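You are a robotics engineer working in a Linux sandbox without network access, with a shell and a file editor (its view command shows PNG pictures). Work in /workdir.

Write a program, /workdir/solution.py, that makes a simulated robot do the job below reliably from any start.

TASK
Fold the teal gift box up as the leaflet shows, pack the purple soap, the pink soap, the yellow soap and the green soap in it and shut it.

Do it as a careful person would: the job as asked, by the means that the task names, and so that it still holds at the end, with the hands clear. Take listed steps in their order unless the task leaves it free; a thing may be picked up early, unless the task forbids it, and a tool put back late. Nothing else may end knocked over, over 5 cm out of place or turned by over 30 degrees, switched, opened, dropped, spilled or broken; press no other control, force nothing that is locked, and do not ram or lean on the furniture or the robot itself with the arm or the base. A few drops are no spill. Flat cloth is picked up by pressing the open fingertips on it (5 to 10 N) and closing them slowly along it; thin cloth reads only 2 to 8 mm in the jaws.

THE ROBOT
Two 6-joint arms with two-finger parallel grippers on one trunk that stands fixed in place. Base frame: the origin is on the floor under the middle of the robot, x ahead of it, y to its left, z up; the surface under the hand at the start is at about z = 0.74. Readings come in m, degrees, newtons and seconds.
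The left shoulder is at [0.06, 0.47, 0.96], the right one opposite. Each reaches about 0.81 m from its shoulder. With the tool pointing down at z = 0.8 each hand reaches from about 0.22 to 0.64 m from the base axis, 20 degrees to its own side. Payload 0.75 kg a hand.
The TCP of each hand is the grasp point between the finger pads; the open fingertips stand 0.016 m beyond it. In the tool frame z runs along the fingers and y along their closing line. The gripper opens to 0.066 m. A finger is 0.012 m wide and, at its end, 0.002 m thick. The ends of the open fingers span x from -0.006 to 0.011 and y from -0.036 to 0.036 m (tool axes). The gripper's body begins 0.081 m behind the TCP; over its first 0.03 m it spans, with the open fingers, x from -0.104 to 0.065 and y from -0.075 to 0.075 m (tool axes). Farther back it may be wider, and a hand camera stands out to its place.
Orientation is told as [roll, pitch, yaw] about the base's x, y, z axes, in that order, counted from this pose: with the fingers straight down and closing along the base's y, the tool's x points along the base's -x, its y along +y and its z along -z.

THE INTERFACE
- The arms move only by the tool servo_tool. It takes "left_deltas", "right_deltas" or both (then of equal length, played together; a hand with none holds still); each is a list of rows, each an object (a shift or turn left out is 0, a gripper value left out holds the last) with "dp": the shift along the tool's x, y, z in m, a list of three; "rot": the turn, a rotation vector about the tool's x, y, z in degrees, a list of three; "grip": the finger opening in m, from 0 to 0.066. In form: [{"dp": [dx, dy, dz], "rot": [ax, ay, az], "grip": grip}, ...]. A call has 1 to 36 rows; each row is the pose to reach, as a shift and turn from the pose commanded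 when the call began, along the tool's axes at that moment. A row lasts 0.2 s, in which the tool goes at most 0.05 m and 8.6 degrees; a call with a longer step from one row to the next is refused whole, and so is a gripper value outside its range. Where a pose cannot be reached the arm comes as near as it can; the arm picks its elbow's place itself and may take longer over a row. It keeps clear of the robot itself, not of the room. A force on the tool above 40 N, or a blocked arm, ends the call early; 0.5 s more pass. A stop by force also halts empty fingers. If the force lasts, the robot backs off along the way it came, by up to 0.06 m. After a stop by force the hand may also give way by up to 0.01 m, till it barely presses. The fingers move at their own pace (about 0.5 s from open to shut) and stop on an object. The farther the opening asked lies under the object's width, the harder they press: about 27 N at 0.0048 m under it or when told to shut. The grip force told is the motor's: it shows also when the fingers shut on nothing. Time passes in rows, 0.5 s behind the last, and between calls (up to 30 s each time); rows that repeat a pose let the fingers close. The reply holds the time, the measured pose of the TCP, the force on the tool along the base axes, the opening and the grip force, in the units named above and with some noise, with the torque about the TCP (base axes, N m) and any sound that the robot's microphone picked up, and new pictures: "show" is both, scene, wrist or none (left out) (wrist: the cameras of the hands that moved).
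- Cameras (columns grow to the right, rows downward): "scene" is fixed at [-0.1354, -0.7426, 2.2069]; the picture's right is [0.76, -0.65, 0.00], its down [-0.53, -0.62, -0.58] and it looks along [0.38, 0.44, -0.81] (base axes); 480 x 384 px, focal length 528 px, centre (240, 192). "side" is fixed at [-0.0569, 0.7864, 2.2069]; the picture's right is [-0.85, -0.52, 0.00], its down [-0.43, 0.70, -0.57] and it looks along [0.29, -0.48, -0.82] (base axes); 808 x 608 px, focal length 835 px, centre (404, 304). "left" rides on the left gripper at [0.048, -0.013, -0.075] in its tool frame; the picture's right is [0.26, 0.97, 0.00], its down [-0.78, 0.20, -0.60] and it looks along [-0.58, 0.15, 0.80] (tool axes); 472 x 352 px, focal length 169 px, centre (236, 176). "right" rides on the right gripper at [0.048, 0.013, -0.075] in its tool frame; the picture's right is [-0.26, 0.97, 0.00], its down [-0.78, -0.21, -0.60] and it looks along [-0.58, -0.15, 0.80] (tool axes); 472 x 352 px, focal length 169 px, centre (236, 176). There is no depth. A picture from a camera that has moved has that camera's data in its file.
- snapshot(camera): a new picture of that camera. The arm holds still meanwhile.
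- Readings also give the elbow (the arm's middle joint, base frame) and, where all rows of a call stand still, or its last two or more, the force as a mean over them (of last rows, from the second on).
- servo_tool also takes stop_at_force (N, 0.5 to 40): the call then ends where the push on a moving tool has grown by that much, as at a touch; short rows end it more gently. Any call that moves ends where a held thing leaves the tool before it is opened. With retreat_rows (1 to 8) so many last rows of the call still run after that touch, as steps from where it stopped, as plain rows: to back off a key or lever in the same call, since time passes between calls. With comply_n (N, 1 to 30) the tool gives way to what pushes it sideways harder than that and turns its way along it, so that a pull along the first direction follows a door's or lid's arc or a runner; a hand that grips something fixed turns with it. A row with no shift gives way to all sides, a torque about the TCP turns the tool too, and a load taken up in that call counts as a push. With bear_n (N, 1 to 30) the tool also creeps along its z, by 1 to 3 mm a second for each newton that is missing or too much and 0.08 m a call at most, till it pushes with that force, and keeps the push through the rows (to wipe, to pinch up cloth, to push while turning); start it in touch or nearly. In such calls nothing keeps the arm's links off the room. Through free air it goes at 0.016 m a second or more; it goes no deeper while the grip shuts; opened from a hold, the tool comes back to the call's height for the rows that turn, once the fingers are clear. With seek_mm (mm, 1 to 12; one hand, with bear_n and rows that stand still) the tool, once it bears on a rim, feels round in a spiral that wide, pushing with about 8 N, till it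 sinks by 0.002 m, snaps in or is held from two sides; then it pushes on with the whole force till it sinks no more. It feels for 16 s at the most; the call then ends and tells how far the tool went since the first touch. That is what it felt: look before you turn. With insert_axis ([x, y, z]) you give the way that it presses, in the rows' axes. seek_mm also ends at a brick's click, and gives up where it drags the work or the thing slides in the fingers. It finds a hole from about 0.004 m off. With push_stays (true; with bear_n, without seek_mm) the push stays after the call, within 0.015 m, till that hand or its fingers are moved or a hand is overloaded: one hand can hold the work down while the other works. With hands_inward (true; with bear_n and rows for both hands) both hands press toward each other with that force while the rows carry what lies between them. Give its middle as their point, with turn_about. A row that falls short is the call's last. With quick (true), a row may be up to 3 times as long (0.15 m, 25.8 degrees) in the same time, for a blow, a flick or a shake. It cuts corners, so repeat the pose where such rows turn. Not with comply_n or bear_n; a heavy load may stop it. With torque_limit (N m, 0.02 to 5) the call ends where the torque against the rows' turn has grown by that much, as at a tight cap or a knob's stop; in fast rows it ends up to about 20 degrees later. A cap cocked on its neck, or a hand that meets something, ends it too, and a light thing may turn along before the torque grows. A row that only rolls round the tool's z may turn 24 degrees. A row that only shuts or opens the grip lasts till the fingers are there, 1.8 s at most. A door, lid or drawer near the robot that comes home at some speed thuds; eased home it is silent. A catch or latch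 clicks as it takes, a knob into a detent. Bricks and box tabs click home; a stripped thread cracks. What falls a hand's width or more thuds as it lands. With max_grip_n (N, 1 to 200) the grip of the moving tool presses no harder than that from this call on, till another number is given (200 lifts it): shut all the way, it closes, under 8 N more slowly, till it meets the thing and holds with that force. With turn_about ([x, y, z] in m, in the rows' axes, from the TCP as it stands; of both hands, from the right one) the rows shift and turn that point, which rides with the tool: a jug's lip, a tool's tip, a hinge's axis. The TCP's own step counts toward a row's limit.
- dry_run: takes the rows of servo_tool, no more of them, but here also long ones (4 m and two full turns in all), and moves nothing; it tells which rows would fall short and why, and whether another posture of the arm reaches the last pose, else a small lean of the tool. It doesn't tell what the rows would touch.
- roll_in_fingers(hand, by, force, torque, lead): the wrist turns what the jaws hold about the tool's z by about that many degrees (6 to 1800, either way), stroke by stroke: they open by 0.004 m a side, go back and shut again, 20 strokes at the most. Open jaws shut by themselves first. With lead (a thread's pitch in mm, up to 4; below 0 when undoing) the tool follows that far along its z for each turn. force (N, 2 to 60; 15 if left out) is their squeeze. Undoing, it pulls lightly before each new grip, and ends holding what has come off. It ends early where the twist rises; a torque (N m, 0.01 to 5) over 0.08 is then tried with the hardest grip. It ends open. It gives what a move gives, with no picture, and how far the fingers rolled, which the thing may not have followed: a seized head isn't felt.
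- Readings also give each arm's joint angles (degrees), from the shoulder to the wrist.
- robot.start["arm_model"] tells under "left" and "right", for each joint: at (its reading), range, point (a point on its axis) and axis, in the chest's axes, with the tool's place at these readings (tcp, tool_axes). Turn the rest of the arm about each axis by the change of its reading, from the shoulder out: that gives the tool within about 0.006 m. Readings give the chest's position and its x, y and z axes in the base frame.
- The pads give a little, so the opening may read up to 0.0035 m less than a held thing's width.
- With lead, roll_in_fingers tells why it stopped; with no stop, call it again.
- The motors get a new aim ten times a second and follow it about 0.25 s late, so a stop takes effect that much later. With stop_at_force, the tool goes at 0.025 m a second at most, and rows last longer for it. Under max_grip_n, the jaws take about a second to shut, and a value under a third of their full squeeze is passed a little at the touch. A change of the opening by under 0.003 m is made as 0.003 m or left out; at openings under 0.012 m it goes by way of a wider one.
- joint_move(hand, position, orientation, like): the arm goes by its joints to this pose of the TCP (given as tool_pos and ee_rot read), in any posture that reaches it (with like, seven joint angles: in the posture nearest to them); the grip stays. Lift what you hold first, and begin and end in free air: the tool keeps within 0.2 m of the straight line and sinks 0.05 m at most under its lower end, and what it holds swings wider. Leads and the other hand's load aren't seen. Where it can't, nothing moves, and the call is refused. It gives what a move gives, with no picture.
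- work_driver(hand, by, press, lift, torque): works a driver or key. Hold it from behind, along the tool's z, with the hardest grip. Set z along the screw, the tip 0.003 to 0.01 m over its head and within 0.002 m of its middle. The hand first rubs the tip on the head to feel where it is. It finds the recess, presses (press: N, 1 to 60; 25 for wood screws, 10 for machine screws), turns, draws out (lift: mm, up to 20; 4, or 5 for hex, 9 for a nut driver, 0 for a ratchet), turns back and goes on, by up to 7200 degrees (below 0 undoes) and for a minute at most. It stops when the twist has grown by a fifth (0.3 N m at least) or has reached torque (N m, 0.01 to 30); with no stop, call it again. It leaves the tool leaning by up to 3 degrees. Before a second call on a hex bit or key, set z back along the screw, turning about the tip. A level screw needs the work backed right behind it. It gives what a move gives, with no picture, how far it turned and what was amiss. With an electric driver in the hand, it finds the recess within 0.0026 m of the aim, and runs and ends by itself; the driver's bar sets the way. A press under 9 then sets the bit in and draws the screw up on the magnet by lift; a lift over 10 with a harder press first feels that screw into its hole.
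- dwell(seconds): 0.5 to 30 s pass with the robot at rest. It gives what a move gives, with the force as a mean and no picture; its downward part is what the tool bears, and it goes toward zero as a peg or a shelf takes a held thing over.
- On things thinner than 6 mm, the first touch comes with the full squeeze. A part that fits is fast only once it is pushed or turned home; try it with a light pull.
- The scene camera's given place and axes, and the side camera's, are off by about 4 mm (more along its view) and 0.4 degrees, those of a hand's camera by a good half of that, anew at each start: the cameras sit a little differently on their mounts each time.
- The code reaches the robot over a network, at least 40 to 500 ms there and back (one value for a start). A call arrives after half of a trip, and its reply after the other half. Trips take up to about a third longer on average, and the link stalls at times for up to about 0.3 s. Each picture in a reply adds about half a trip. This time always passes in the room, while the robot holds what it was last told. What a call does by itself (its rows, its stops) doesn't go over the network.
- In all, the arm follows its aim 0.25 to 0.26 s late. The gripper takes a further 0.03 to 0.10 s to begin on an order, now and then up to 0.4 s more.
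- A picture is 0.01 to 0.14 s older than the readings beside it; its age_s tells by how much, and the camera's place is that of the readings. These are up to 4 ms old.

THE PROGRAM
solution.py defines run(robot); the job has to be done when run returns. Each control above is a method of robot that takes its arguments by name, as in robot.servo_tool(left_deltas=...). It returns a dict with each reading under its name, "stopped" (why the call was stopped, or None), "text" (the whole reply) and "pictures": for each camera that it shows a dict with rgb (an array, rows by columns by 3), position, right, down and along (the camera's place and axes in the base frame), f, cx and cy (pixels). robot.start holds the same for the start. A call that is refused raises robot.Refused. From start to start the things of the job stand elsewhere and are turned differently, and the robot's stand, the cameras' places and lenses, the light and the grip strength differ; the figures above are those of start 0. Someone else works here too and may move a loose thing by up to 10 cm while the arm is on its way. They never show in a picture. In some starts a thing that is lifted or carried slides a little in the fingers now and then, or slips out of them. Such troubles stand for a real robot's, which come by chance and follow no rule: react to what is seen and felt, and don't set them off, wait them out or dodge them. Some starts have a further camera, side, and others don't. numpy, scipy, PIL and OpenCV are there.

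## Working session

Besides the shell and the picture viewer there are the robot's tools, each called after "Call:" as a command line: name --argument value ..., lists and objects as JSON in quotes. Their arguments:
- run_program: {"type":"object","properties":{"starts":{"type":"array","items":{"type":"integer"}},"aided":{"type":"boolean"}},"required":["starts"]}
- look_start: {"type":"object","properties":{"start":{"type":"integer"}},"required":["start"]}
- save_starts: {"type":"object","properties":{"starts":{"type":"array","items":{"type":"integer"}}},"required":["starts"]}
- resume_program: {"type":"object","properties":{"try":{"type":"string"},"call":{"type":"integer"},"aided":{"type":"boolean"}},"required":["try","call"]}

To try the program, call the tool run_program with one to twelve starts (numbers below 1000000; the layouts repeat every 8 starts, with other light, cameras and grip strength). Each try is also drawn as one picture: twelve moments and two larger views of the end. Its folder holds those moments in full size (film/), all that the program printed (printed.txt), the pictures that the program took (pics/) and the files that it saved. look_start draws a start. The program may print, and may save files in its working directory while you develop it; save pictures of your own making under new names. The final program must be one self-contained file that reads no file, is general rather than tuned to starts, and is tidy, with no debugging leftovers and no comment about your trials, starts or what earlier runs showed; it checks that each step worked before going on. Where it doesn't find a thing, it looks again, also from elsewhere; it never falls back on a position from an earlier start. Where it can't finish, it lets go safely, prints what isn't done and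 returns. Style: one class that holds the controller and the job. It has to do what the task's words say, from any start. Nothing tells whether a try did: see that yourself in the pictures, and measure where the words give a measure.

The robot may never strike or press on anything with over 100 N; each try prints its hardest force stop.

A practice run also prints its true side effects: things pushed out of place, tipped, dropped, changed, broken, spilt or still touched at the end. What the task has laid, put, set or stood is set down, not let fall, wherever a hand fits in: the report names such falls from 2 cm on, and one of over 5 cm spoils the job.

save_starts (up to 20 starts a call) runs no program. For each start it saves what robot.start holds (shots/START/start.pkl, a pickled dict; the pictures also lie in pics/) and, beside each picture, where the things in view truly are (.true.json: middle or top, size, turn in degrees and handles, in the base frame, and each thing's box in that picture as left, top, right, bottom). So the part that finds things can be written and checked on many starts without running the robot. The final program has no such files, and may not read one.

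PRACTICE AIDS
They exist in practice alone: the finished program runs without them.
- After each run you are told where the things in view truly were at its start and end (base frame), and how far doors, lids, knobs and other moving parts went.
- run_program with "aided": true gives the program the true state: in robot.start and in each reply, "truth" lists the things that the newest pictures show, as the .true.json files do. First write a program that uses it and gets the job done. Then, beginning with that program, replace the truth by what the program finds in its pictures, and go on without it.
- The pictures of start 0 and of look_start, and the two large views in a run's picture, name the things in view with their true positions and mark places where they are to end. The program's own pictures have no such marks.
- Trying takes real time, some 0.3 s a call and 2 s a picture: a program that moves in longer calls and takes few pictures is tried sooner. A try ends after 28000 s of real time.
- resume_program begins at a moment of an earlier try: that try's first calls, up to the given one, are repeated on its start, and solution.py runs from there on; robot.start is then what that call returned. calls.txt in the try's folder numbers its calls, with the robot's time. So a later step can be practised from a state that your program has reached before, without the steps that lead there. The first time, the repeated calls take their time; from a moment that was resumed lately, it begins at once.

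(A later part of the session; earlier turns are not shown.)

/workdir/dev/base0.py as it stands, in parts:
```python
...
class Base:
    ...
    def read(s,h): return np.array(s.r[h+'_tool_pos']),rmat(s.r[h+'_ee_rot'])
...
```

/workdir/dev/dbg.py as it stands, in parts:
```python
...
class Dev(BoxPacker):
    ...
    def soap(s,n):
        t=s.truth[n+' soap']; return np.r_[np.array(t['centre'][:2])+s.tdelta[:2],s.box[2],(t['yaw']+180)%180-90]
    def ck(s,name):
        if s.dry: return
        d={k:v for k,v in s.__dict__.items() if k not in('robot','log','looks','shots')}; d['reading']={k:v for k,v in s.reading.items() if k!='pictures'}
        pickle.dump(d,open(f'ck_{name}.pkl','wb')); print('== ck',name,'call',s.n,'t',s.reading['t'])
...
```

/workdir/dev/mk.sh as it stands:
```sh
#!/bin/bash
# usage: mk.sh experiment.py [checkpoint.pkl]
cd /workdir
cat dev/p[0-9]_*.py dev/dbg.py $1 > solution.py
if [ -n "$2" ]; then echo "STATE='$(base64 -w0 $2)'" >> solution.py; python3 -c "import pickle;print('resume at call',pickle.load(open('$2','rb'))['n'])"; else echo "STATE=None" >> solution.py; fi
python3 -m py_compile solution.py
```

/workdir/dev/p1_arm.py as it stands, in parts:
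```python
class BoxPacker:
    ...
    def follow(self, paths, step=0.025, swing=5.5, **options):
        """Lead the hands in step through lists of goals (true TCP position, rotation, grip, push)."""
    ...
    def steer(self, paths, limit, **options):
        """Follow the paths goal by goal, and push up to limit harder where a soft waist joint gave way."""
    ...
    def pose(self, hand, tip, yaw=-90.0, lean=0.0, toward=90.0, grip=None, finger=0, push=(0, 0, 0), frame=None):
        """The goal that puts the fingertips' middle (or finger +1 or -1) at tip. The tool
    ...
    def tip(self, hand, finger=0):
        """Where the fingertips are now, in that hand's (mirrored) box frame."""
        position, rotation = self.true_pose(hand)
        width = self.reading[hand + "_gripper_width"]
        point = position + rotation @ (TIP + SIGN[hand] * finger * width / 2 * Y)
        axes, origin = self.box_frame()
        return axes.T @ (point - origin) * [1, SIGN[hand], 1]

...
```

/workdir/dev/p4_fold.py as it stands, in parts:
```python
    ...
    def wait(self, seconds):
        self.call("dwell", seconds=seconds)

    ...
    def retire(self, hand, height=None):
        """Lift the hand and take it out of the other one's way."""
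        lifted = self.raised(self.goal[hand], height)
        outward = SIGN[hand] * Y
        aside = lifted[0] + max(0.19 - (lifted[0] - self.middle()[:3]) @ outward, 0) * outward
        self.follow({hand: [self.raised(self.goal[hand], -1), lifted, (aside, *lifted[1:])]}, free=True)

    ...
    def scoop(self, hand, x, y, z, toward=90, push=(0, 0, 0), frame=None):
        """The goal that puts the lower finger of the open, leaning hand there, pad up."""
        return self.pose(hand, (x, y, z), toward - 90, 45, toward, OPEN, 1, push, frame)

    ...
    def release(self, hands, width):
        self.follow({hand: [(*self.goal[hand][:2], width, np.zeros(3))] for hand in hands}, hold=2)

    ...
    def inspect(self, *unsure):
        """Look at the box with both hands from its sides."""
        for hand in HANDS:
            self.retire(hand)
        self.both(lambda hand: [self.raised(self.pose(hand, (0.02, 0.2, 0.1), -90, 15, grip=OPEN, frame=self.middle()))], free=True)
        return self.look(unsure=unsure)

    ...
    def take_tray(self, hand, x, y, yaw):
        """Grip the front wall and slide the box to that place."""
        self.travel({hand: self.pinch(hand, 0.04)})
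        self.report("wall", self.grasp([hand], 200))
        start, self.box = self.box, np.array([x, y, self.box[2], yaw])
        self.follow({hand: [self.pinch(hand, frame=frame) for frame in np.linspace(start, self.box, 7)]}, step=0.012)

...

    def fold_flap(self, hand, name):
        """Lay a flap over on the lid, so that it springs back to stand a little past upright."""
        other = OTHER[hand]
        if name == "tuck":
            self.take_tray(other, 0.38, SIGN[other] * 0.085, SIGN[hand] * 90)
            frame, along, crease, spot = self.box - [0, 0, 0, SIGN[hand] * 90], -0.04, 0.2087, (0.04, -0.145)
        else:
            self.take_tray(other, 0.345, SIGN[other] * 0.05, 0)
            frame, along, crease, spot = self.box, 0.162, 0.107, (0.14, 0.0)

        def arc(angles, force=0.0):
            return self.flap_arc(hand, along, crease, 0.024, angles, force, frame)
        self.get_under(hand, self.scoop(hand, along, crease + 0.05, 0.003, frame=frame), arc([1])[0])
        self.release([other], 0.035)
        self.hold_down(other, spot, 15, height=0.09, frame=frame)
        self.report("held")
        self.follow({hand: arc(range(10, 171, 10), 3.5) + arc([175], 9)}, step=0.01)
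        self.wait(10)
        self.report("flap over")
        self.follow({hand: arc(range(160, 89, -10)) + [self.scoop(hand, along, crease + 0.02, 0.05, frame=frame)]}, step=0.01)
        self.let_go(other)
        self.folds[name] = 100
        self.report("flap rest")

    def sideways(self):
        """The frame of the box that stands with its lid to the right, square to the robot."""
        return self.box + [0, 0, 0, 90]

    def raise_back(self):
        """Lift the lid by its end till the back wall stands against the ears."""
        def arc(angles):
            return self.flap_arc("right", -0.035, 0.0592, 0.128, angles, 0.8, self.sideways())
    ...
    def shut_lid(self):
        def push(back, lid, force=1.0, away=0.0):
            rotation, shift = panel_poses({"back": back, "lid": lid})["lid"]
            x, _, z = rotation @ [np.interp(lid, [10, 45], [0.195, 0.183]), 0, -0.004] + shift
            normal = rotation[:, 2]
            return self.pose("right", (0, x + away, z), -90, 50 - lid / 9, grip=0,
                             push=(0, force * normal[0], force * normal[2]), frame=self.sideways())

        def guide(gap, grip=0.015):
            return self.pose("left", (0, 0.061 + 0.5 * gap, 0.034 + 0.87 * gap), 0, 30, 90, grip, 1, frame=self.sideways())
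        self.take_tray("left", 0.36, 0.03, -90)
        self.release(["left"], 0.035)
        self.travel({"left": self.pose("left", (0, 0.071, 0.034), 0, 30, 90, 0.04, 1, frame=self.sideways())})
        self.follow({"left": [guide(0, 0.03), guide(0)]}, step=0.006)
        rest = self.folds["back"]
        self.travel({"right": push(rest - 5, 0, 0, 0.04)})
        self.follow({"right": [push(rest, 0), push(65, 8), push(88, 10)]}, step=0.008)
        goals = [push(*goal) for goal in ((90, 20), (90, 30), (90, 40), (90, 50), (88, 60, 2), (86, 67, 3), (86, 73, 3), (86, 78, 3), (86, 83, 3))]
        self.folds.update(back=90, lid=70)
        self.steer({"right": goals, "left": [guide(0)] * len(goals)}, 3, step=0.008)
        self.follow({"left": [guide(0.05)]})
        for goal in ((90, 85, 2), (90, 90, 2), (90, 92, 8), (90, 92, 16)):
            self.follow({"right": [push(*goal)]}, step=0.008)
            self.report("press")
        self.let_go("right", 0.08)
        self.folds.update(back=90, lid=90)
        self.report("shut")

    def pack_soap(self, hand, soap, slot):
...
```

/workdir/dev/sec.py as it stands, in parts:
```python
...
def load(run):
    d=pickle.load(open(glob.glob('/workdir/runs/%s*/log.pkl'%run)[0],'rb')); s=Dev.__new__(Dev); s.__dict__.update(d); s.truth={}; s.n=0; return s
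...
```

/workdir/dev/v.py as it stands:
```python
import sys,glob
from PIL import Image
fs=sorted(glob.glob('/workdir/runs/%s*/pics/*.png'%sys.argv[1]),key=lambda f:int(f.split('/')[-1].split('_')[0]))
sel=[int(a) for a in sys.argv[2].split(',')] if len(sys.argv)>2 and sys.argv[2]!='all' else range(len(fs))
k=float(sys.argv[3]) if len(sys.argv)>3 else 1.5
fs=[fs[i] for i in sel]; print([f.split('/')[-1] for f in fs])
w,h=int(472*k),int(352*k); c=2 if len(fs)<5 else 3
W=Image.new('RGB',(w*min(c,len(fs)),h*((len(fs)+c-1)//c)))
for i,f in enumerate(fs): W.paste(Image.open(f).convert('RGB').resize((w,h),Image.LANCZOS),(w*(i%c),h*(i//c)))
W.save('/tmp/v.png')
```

View /tmp/rect.png

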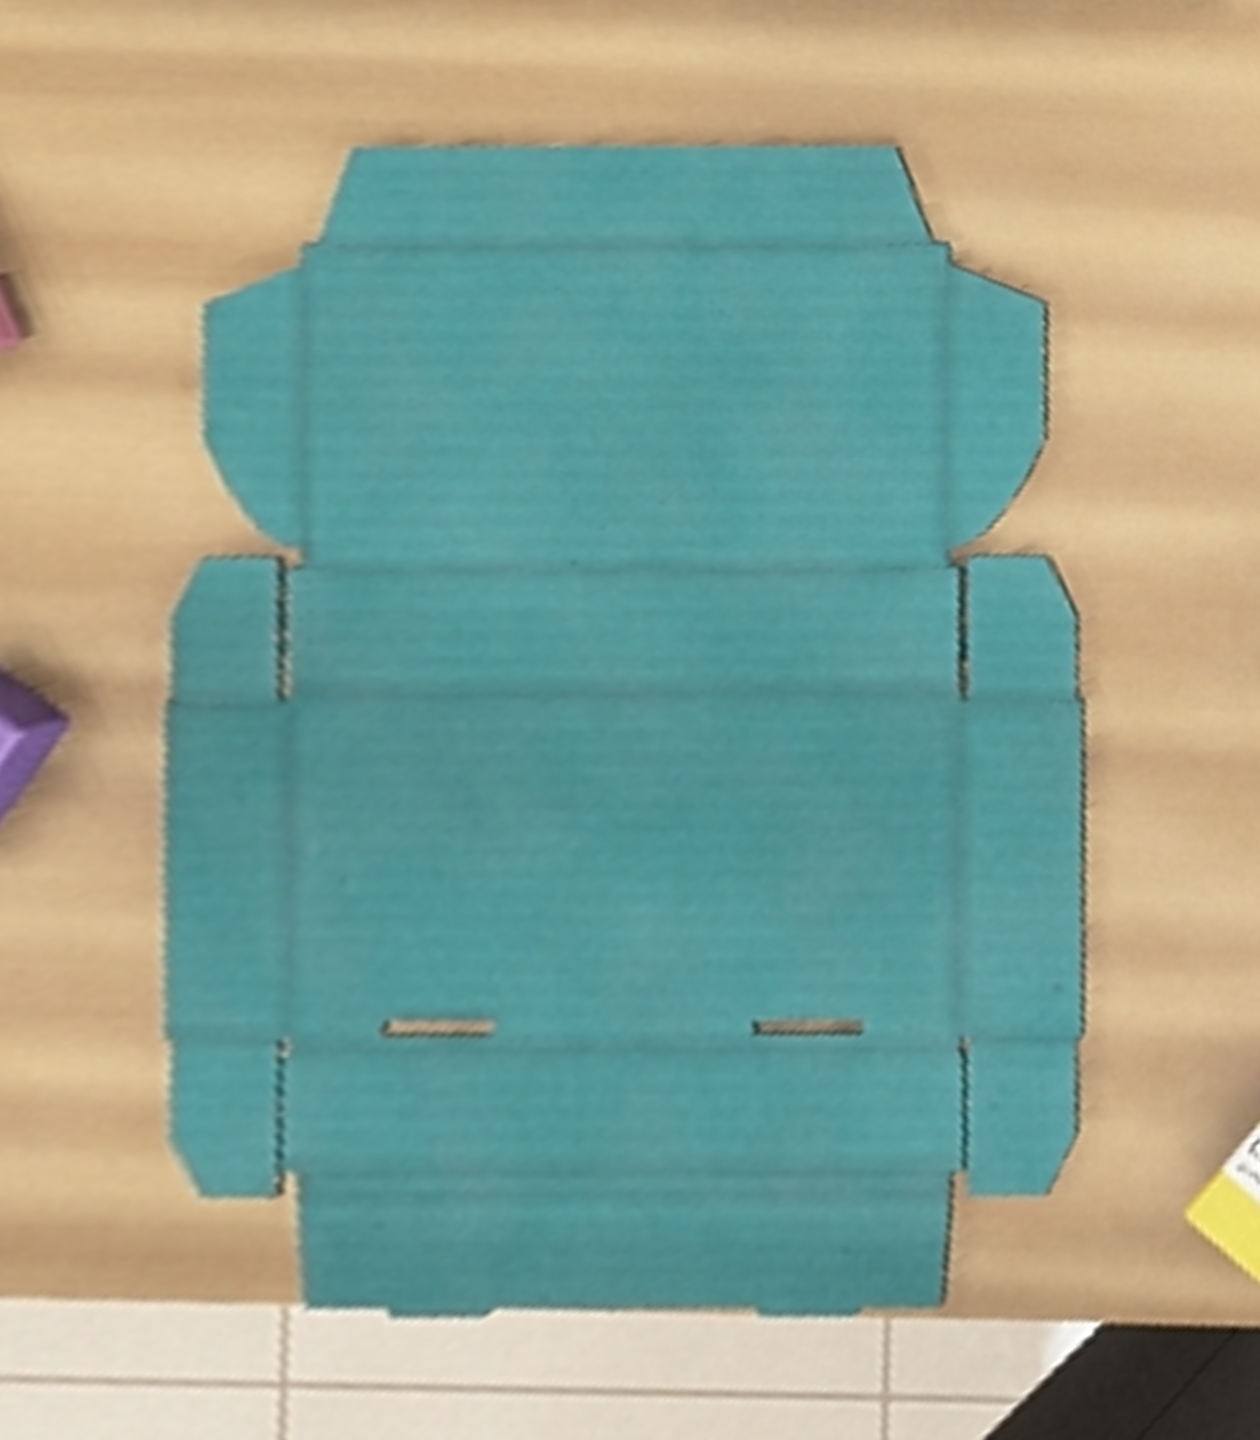

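```bash
cd /workdir; python3 dev/v.py 002 4,5,6,7 2.0
```

```text
['002_right.png', '003_right.png', '004_right.png', '006_right.png']
```

View /tmp/v.png

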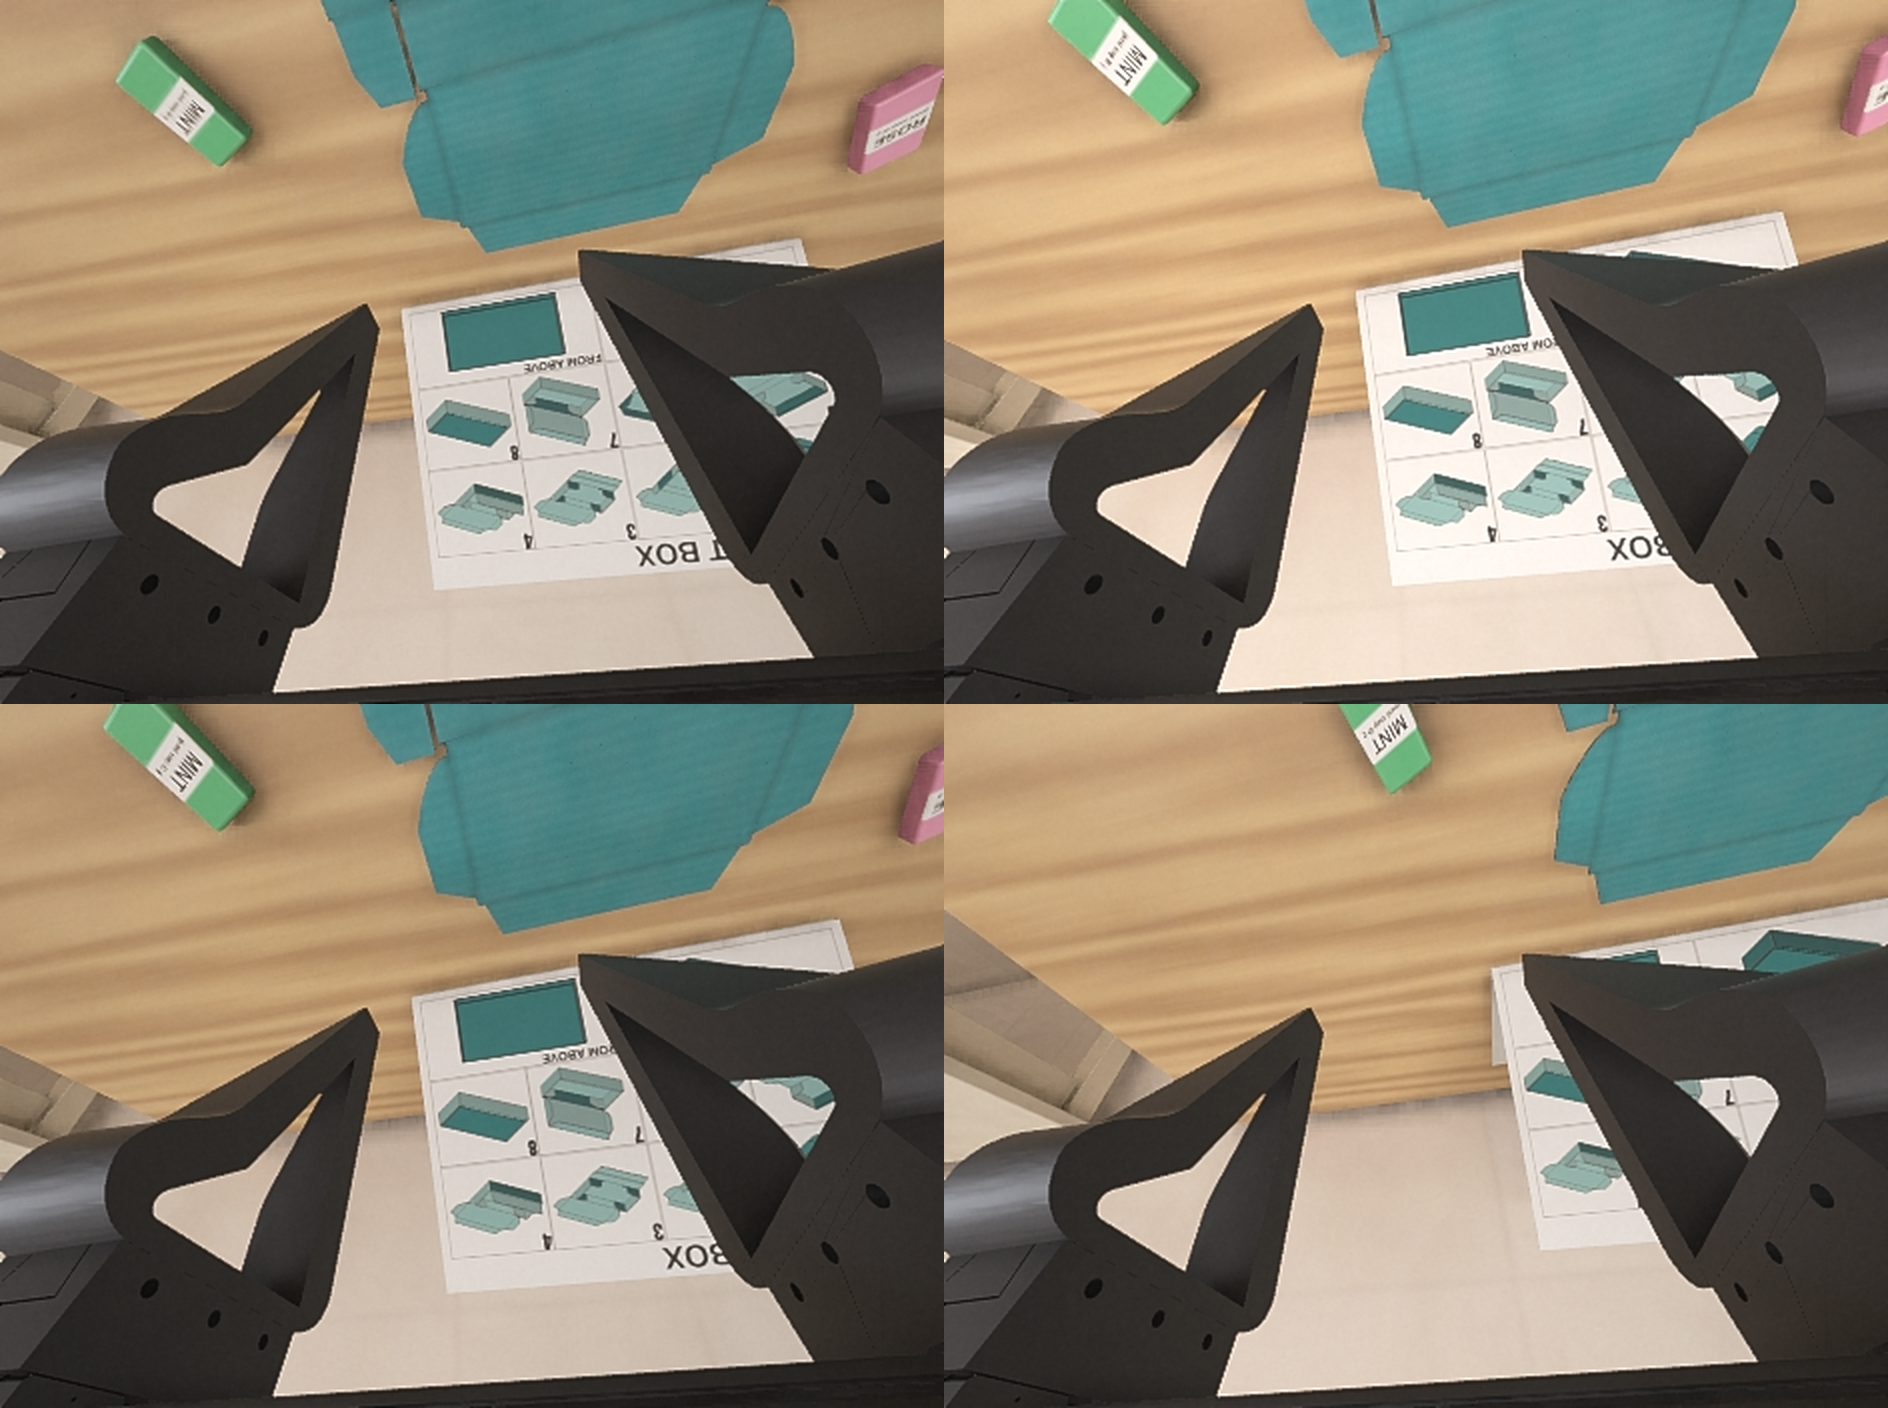

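```bash
cd /workdir; python3 - <<'E'
import pickle
d=pickle.load(open('runs/051_start5/log.pkl','rb'))
for l in d['log']:
    if l['n'] in (285,287):
        r=l['r']; print(r.keys()); print([(t['name'][14:],t.get('now')) for t in r.get('truth',[])]); print(r['text'][:200])
E
cat > dev/e21.py <<'E'
def main(s):
    s.let_go=lambda *a:None
    s.shut_lid(); del s.let_go; s.ck('down')
    def at(x,z,f=0,y=0): return s.pose('right',(y,x,z),-90,30,grip=0,push=(0,0,-f),frame=s.sideways())
    def show(tag):
        if not s.dry: print(s.n,tag,[s.truth[n]['now'] for n in('back','lid','tuck','left wing','right wing','top')],s.reading['right_contact_force'],s.tip('right'))
    s.follow({'right':[at(-.025,.046,1),at(-.04,.046,1),at(-.04,.046,10)]},step=.005); s.wait(5); show('10')
    s.follow({'right':[at(-.04,.046,24)]},step=.005); s.wait(5); show('24')
    s.follow({'right':[at(-.04,.046,1)]},step=.005); s.wait(5); show('1')
    for z in (.048,.05,.053,.057,.065):
        s.follow({'right':[at(-.04,z)]},step=.002); s.wait(2); show(z)
E
dev/mk.sh dev/e21.py runs/048_start5/ck_packed.pkl; python3 dev/dry.py
```

```text
dict_keys(['stopped', 'text', 't', 'left_tool_pos', 'left_ee_rot', 'left_contact_force', 'left_moment', 'left_gripper_width', 'left_grip_force', 'left_joint angles', 'left_elbow', 'right_tool_pos', 'right_ee_rot', 'right_contact_force', 'right_moment', 'right_gripper_width', 'right_grip_force', 'right_joint angles', 'right_elbow', "right joints allow a turn about the tool's z of", 'chest position', 'chest axes', 'truth'])
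[('', None), ('', None), ('inside', None), ('', None), ('', None), ('', None), ('lid', 91.2), ('wall top', 81.9), ('lid flap', 91.6), ('inner wall', 97.0), ('front wall', 89.3), ('back wall', 90.6), ('right lid wing', 95.4), ('right back ear', 90.0), ('left lid wing', 99.8), ('right side', 89.1)]
t: 918.9
left_tool_pos: [0.363, 0.1256, 0.8362]
left_ee_rot: [-30.2, -0.1, -0.6]
left_contact_force: [7.0, -6.2, -7.0]
left_moment: [-0.07, -0.17, 0.21]
left_gripper_width: 0.0152
left_grip_force: 0.0
dict_keys(['stopped', 'text', 't', 'left_tool_pos', 'left_ee_rot', 'left_contact_force', 'left_moment', 'left_gripper_width', 'left_grip_force', 'left_joint angles', 'left_elbow', 'right_tool_pos', 'right_ee_rot', 'right_contact_force', 'right_moment', 'right_gripper_width', 'right_grip_force', 'right_joint angles', 'right_elbow', "right joints allow a turn about the tool's z of", 'chest position', 'chest axes', 'truth'])
[('', None), ('', None), ('inside', None), ('', None), ('', None), ('', None), ('lid', 93.0), ('wall top', 81.9), ('lid flap', 91.6), ('inner wall', 97.0), ('front wall', 89.3), ('back wall', 90.6), ('right lid wing', 95.4), ('right back ear', 90.1), ('right side', 89.5), ('left lid wing', 99.8)]
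t: 922.5
left_tool_pos: [0.3627, 0.126, 0.8364]
left_ee_rot: [-30.2, -0.1, -0.6]
left_contact_force: [7.3, -5.4, -5.7]
left_moment: [-0.1, -0.15, 0.11]
left_gripper_width: 0.0152
left_grip_force: 0.1

resume at call 264
  !! call 288 main run {'hands': 2}
dry: calls 303 time 103
```

Call:
resume_program --try "048_start5" --call 264 --aided true

```text
start 5: the program ran to its end; ended at 973 s after 39 calls; force stops 0; side effects: gift lid is still touched; picture: runs/052_start5/film.png
truly, at the start (base frame, m): teal gift box middle [0.403, 0.03, 0.741], turned -87.0 degrees; purple soap middle [0.4, 0.305, 0.749], turned -98.0 degrees; teal gift box inside top [0.404, 0.03, 0.743], turned -87.0 degrees; pink soap middle [0.583, 0.272, 0.749], turned -66.0 degrees; yellow soap middle [0.308, -0.215, 0.749], turned -73.0 degrees; green soap middle [0.587, -0.198, 0.749], turned -85.0 degrees; teal gift box right front ear middle [0.329, -0.106, 0.741], turned to 0.0 degrees (shut 90.0, open 0.0); teal gift box right side middle [0.41, -0.102, 0.741], turned to 0.0 degrees (shut 90.0, open 0.0); teal gift box left side middle [0.395, 0.162, 0.741], turned to 0.0 degrees (shut 90.0, open 0.0); teal gift box left front ear middle [0.314, 0.157, 0.741], turned to 0.0 degrees (shut 90.0, open 0.0); teal gift box front wall middle [0.323, 0.025, 0.741], turned to -0.0 degrees (shut 90.0, open 0.0); teal gift box wall top middle [0.299, 0.024, 0.741], turned to -0.0 degrees (shut 90.0, open 0.0); teal gift box left back ear middle [0.474, 0.166, 0.741], turned to 0.0 degrees (shut 90.0, open 0.0); teal gift box right back ear middle [0.489, -0.097, 0.741], turned to 0.0 degrees (shut 90.0, open 0.0); teal gift box inner wall middle [0.276, 0.023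, 0.741], turned to -0.0 degrees (shut 90.0, open 0.0); teal gift box back wall middle [0.482, 0.034, 0.741], turned to -0.0 degrees (shut 90.0, open 0.0)
truly, at the end (base frame, m): teal gift box middle [0.373, 0.037, 0.741], turned -177.0 degrees; purple soap middle [0.448, 0.025, 0.752], turned -176.0 degrees; teal gift box inside top [0.373, 0.035, 0.743], turned -177.0 degrees; pink soap middle [0.4, 0.025, 0.752], turned -180.0 degrees; yellow soap middle [0.3, 0.021, 0.752], turned -176.0 degrees; green soap middle [0.351, 0.024, 0.752], turned -176.0 degrees; teal gift box lid flap middle [0.37, 0.084, 0.782], turned to 90.7 degrees (shut 90.0, open 0.0); teal gift box lid middle [0.373, 0.029, 0.79], turned to 85.7 degrees (shut 90.0, open 0.0); teal gift box wall top middle [0.369, 0.093, 0.783], turned to 81.9 degrees (shut 90.0, open 0.0); teal gift box inner wall middle [0.37, 0.089, 0.763], turned to 97.0 degrees (shut 90.0, open 0.0); teal gift box front wall middle [0.369, 0.096, 0.762], turned to 89.3 degrees (shut 90.0, open 0.0); teal gift box back wall middle [0.376, -0.024, 0.762], turned to 86.1 degrees (shut 90.0, open 0.0); teal gift box left lid wing middle [0.477, 0.039, 0.776], turned to 99.6 degrees (shut 90.0, open 0.0); teal gift box right lid wing middle [0.267, 0.027, 0.776], turned to 95.3 degrees (shut 90.0, open 0.0); teal gift box left side middle [0.484, 0.043, 0.762], turned to 89.7 degrees (shut 90.0, open 0.0); teal gift box right side middle [0.261, 0.03, 0.762], turned to 89.7 degrees (shut 90.0, open 0.0)
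truly, parts that move: teal gift box right front ear turns from 90 (shut) to 0 (open) degrees: 0 at the start, 0 to 0 on the way, 0 at the end; teal gift box right side turns from 90 (shut) to 0 (open) degrees: 0 at the start, 0 to 89.7 on the way, 89.7 at the end; teal gift box left side turns from 90 (shut) to 0 (open) degrees: 0 at the start, 0 to 89.7 on the way, 89.7 at the end; teal gift box left front ear turns from 90 (shut) to 0 (open) degrees: 0 at the start, 0 to 0 on the way, 0 at the end; teal gift box front wall turns from 90 (shut) to 0 (open) degrees: -0 at the start, -0 to 89.5 on the way, 89.3 at the end; teal gift box wall top turns from 90 (shut) to 0 (open) degrees: -0 at the start, -0 to 83.6 on the way, 81.9 at the end; teal gift box left back ear turns from 90 (shut) to 0 (open) degrees: 0 at the start, 0 to 89.4 on the way, 89.3 at the end; teal gift box right back ear turns from 90 (shut) to 0 (open) degrees: 0 at the start, 0 to 90.1 on the way, 90.1 at the end
266 wall [0.0081]
274 steer | back=91 inner=97 lid=15 | ([0.369, 0.037, 0.742], -88.0, 1) | err L [1 2 0] R [ 3 -2 -1] Ft -0.4 -0.8
275 steer | lid=26 | ([0.369, 0.037, 0.742], -88.0, 1) | err L [1 2 0] R [ 1 -2 -1] Ft -0.9 -1.0
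276 steer | lid=36 rbe=90 | ([0.369, 0.037, 0.741], -88.0, 0) | err L [1 2 0] R [1 0 1] Ft -1.3 -0.8
277 steer | lid=47 | ([0.368, 0.036, 0.741], -88.0, 0) | err L [-1  1 -1] R [0 0 1] Ft -1.4 -0.6
278 steer | lid=56 | ([0.368, 0.035, 0.741], -88.0, 0) | err L [-1  0  0] R [-1  1  0] Ft -1.3 -0.4
279 steer | lid=60 tuck=98 | ([0.368, 0.035, 0.741], -88.0, 0) | err L [-2  1 -1] R [-1  1  1] Ft -1.2 -0.0
280 steer |  | ([0.372, 0.039, 0.741], -88.0, 0) | err L [ 1  5 -2] R [2 2 7] Ft -2.0 0.2
281 steer | lid=73 tuck=107 | ([0.372, 0.037, 0.741], -87.0, 0) | err L [-5  1 -3] R [ 3 -1  0] Ft -1.6 0.3
282 steer | lid=78 | ([0.372, 0.036, 0.741], -87.0, 0) | err L [-6  1 -3] R [ 3 -2  0] Ft -1.2 0.1
284 press | lid=87 tuck=93 | ([0.372, 0.037, 0.741], -87.0, 0) | err L [0 1 0] R [ 4 -3 -2] Ft -0.0 -0.4
285 press | lid=91 | ([0.372, 0.037, 0.741], -87.0, 0) | err L [0 1 0] R [ 4 -3  0] Ft -0.1 -0.3
286 press | lid=93 | ([0.372, 0.037, 0.741], -87.0, 0) | err L [0 1 0] R [ 4 -2  0] Ft -0.1 -0.2
287 press |  | ([0.372, 0.037, 0.741], -87.0, 0) | err L [-1  1  0] R [ 4 -2  0] Ft -0.0 0.1
287 shut |  | ([0.372, 0.037, 0.741], -87.0, 0) | err L [-1  1  0] R [ 4 -2  0] Ft -0.0 0.1
== ck down call 287 t 922.2
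289 10 [89.7, 93.9, 89.9, 99.8, 95.4, 81.9] [-4.3, -9.0, 11.6] [-0.0312 -0.0122  0.044 ]
291 24 [88.5, 95.0, 87.9, 99.8, 95.4, 81.9] [1.4, -3.6, 26.3] [-0.0304 -0.0124  0.0433]
293 1 [88.6, 94.9, 87.7, 99.8, 95.4, 81.9] [-0.7, -5.8, 4.5] [-0.0322 -0.0139  0.0444]
295 0.048 [87.2, 94.7, 87.6, 99.8, 95.4, 81.9] [7.5, 4.4, -7.8] [-0.032  -0.0147  0.0472]
297 0.05 [87.0, 93.9, 87.6, 99.7, 95.4, 81.9] [6.2, 5.1, -4.5] [-0.0313 -0.0144  0.0482]
299 0.053 [86.9, 92.4, 87.6, 99.6, 95.4, 81.9] [5.6, 1.1, -8.1] [-0.0308 -0.0145  0.0507]
301 0.057 [86.7, 90.6, 88.3, 99.6, 95.3, 81.9] [6.1, 3.1, -5.7] [-0.0307 -0.0139  0.0536]
303 0.065 [86.1, 85.7, 90.7, 99.6, 95.3, 81.9] [6.8, 5.1, -5.9] [-0.0324 -0.011   0.0621]
```

```bash
cd /workdir
python3 - <<'E'
p='dev/p4_fold.py'; t=open(p).read()
t=t.replace('''    def fold_flap(self, hand, name):
        """Lay a flap over on the lid, so that it springs back to stand a little past upright."""''','''    def fold_flap(self, hand, name, angle):
        """Bend a flap of the lid over to that angle, from which it springs back."""''')
t=t.replace('''        self.follow({hand: arc(range(10, 171, 10), 3.5) + arc([175], 9)}, step=0.01)
''','''        self.follow({hand: arc(np.linspace(10, angle - 30, 10), 2.5)}, step=0.01)
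        self.steer({hand: arc(angle - np.array([25, 12, 4, 0]), 2.5)}, 3, step=0.01)
''')
t=t.replace("arc(range(160, 89, -10)) + [self.scoop(hand, along, crease + 0.02, 0.05, frame=frame)]","arc(angle * np.linspace(1, 0.5, 7)) + [self.scoop(hand, along, crease + 0.025, 0.05, frame=frame)]")
t=t.replace("self.folds[name] = 100","self.folds[name] = 0.595 * angle")
t=t.replace("0.034 + 0.87 * gap","0.032 + 0.87 * gap")
t=t.replace("((90, 20), (90, 30), (90, 40), (90, 50), (88, 60, 2), (86, 67, 3), (86, 73, 3), (86, 78, 3), (86, 83, 3))","((90, 20), (90, 30), (90, 40), (88, 50), (86, 57, 2), (86, 62, 3), (86, 67, 3), (86, 72, 3), (86, 77, 3), (86, 83, 3))")
t=t.replace("((90, 85, 2), (90, 90, 2), (90, 92, 8), (90, 92, 16))","((90, 85, 2), (90, 91, 4))")
t=t.replace('self.follow({"left": [guide(0.05)]})','self.follow({"left": [guide(0.02), self.pose("left", (0, 0.13, 0.07), 0, 30, 90, 0.015, 1, frame=self.sideways())]})')
open(p,'w').write(t)
E
cat > dev/e22.py <<'E'
def main(s):
    s.fold_flap('right','right wing',152); s.inspect('right wing')
    s.fold_flap('left','left wing',152); s.inspect('left wing','right wing'); s.ck('wings')
    s.fold_flap('right','tuck',126); s.inspect('tuck'); s.ck('flaps')
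    s.raise_back(); s.inspect('back','lid'); s.ck('back')
    s.take_tray('left',.35,0,0); s.release(['left'],.035); s.inspect('back'); s.ck('ready')
    for n,y in (('purple',.073),('pink',.0245),('yellow',.073),('green',.0245)):
        f=s.soap(n); h='left' if f[1]>0 else 'right'; s.pack_soap(h,f,y); s.retire(h)
    s.inspect('back'); s.ck('packed')
    s.shut_lid(); s.ck('shut')
    for t in (2,5,15,30,30):
        s.wait(t)
        if not s.dry: print(t,[s.truth[n]['now'] for n in('back','lid','tuck','left wing','right wing','top')])
    s.inspect('lid')
E
dev/mk.sh dev/e22.py runs/047_start5/ck_tray.pkl; python3 dev/dry.py
```

```text
resume at call 132
  !! call 209 retire inspect {'left finger/base': 8}
  !! call 214 take_tray main {'left body/left wing': 1}
dry: calls 284 time 551
```

Call:
resume_program --try "047_start5" --call 132 --aided true

```text
start 5: the program ran to its end; ended at 906 s after 150 calls; force stops 1, the hardest at 40 N; side effects: gift front is still touched; gift lid is still touched; picture: runs/053_start5/film.png
truly, at the start (base frame, m): teal gift box middle [0.403, 0.03, 0.741], turned -87.0 degrees; purple soap middle [0.4, 0.305, 0.749], turned -98.0 degrees; teal gift box inside top [0.404, 0.03, 0.743], turned -87.0 degrees; pink soap middle [0.583, 0.272, 0.749], turned -66.0 degrees; yellow soap middle [0.308, -0.215, 0.749], turned -73.0 degrees; green soap middle [0.587, -0.198, 0.749], turned -85.0 degrees; teal gift box right front ear middle [0.329, -0.106, 0.741], turned to 0.0 degrees (shut 90.0, open 0.0); teal gift box right side middle [0.41, -0.102, 0.741], turned to 0.0 degrees (shut 90.0, open 0.0); teal gift box left side middle [0.395, 0.162, 0.741], turned to 0.0 degrees (shut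 90.0, open 0.0); teal gift box left front ear middle [0.314, 0.157, 0.741], turned to 0.0 degrees (shut 90.0, open 0.0); teal gift box front wall middle [0.323, 0.025, 0.741], turned to -0.0 degrees (shut 90.0, open 0.0); teal gift box wall top middle [0.299, 0.024, 0.741], turned to -0.0 degrees (shut 90.0, open 0.0); teal gift box left back ear middle [0.474, 0.166, 0.741], turned to 0.0 degrees (shut 90.0, open 0.0); teal gift box right back ear middle [0.489, -0.097, 0.741], turned to 0.0 degrees (shut 90.0, open 0.0); teal gift box inner wall middle [0.276, 0.023, 0.741], turned to -0.0 degrees (shut 90.0, open 0.0); teal gift box back wall middle [0.482, 0.034, 0.741], turned to -0.0 degrees (shut 90.0, open 0.0)
truly, at the end (base frame, m): teal gift box middle [0.375, 0.045, 0.741], turned -178.0 degrees; purple soap middle [0.45, 0.029, 0.752], turned -178.0 degrees; teal gift box inside top [0.375, 0.043, 0.743], turned -178.0 degrees; pink soap middle [0.403, 0.027, 0.752], turned 177.0 degrees; yellow soap middle [0.303, 0.026, 0.752], turned -177.0 degrees; green soap middle [0.355, 0.027, 0.752], turned -178.0 degrees; teal gift box wall top middle [0.373, 0.101, 0.783], turned to 82.6 degrees (shut 90.0, open 0.0); teal gift box front wall middle [0.372, 0.104, 0.762], turned to 89.3 degrees (shut 90.0, open 0.0); teal gift box inner wall middle [0.373, 0.097, 0.763], turned to 96.3 degrees (shut 90.0, open 0.0); teal gift box lid middle [0.375, 0.028, 0.817], turned to 49.4 degrees (shut 90.0, open 0.0); teal gift box lid flap middle [0.373, 0.084, 0.845], turned to 64.4 degrees (shut 90.0, open 0.0); teal gift box back wall middle [0.377, -0.014, 0.762], turned to 90.6 degrees (shut 90.0, open 0.0); teal gift box right lid wing middle [0.267, 0.035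, 0.807], turned to 86.0 degrees (shut 90.0, open 0.0); teal gift box left lid wing middle [0.483, 0.043, 0.807], turned to 85.9 degrees (shut 90.0, open 0.0); teal gift box right side middle [0.263, 0.041, 0.762], turned to 88.6 degrees (shut 90.0, open 0.0); teal gift box right back ear middle [0.288, -0.014, 0.762], turned to 90.0 degrees (shut 90.0, open 0.0)
truly, parts that move: teal gift box right front ear turns from 90 (shut) to 0 (open) degrees: 0 at the start, 0 to 0 on the way, 0 at the end; teal gift box right side turns from 90 (shut) to 0 (open) degrees: 0 at the start, 0 to 89.7 on the way, 88.6 at the end; teal gift box left side turns from 90 (shut) to 0 (open) degrees: 0 at the start, 0 to 89.7 on the way, 89.3 at the end; teal gift box left front ear turns from 90 (shut) to 0 (open) degrees: 0 at the start, 0 to 0 on the way, 0 at the end; teal gift box front wall turns from 90 (shut) to 0 (open) degrees: -0 at the start, -0 to 90.4 on the way, 89.3 at the end; teal gift box wall top turns from 90 (shut) to 0 (open) degrees: -0 at the start, -0 to 92.6 on the way, 82.6 at the end; teal gift box left back ear turns from 90 (shut) to 0 (open) degrees: 0 at the start, 0 to 89.2 on the way, 85.6 at the end; teal gift box right back ear turns from 90 (shut) to 0 (open) degrees: 0 at the start, 0 to 90.1 on the way, 90 at the end
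15.9
221 wall [0.0081]
228 look lr n 512 moved [ 5.1 -1.3 -0.8] err [ 7.8 -0.2  0.1] back=45~0(43.0) 0.4s
== ck ready call 228 t 740.4
231 soap [0.0352]
235 packed | back=43 inner=95 lid=0 top=84 | ([0.351, 0.009, 0.741], -1.0, 0) | err L [ 1 -1  0] R [-1 -2  3] Ft -0.1 -0.2
239 soap [0.0355]
243 packed |  | ([0.351, 0.009, 0.741], -1.0, 0) | err L [ 2 -1 -1] R [-1 -1  5] Ft -0.0 -0.1
247 soap [0.0352]
251 packed |  | ([0.349, -0.003, 0.741], -1.0, 0) | err L [-1  0  2] R [ 0 -1  0] Ft 0.1 0.1
255 soap [0.0352]
259 packed |  | ([0.349, -0.002, 0.741], -1.0, 0) | err L [0 1 4] R [ 0  0 -1] Ft 0.0 0.4
265 look lr n 492 moved [-3.2 -6.8 -0.1] err [ 7.6 -0.3  0.1] back=44~0(42.6) 0.3s
== ck packed call 265 t 858.0
267 wall [0.0081]
275 steer | back=91 lid=16 | ([0.365, 0.037, 0.742], -88.0, 1) | err L [2 2 0] R [ 4 -2 -1] Ft -0.5 -1.1
276 steer | lid=28 | ([0.365, 0.037, 0.742], -88.0, 0) | err L [1 2 0] R [ 1  0 -1] Ft -0.9 -1.1
277 steer | lid=38 | ([0.365, 0.036, 0.741], -88.0, 0) | err L [1 2 0] R [1 1 1] Ft -1.3 -1.0
278 steer | lid=46 rbe=90 | ([0.364, 0.036, 0.741], -88.0, 0) | err L [-2  1 -1] R [-1  2  1] Ft -1.1 -0.5
279 steer | lid=49 | ([0.364, 0.036, 0.741], -88.0, 0) | err L [-2  2 -1] R [0 1 3] Ft -1.1 -0.5
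280 steer | tuck=65 | ([0.368, 0.039, 0.741], -88.0, 0) | err L [ 2  5 -1] R [3 0 8] Ft -2.1 -0.9
281 steer |  | ([0.371, 0.042, 0.741], -88.0, 0) | err L [ 4  7 -1] R [ 6 -1 14] Ft -3.7 -1.3
  > 282 stopped in row 2 (right hand): the force on the tool passed its limit at 40 N (the readings are from after the stop); the commanded pose is now the measured one
  ~~~~~~~~~~^^^^^^^^^^^^^^^^^^^^^^^^^^^^^^^^^^^^^^^^^^^^^^^^^^^^^^^^^^^^^^^^^^
  File "solution.py", line 378, in steer
    self.follow({hand: [(*goal[:3], goal[3] + extra[hand])] for hand, goal in zip(paths, goals)}, **options)
    ~~~~~~~~~~~^^^^^^^^^^^^^^^^^^^^^^^^^^^^^^^^^^^^^^^^^^^^^^^^^^^^^^^^^^^^^^^^^^^^^^^^^^^^^^^^^^^^^^^^^^^^^
  File "solution.py", line 372, in follow
    return self.play(tracks, **options)
           ~~~~~~~~~^^^^^^^^^^^^^^^^^^^
  File "solution.py", line 1011, in play
    return super().play(tracks,**k)
           ~~~~~~~~~~~~^^^^^^^^^^^^
  File "solution.py", line 313, in play
    raise Trouble("the arm was stopped: " + str(reply["stopped"] or "out of reach"))
<run_path>.Trouble: the arm was stopped: stopped in row 2 (right hand): the force on the tool passed its limit at 40 N (the readings are from after the stop); the commanded pose is now the measured one
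```

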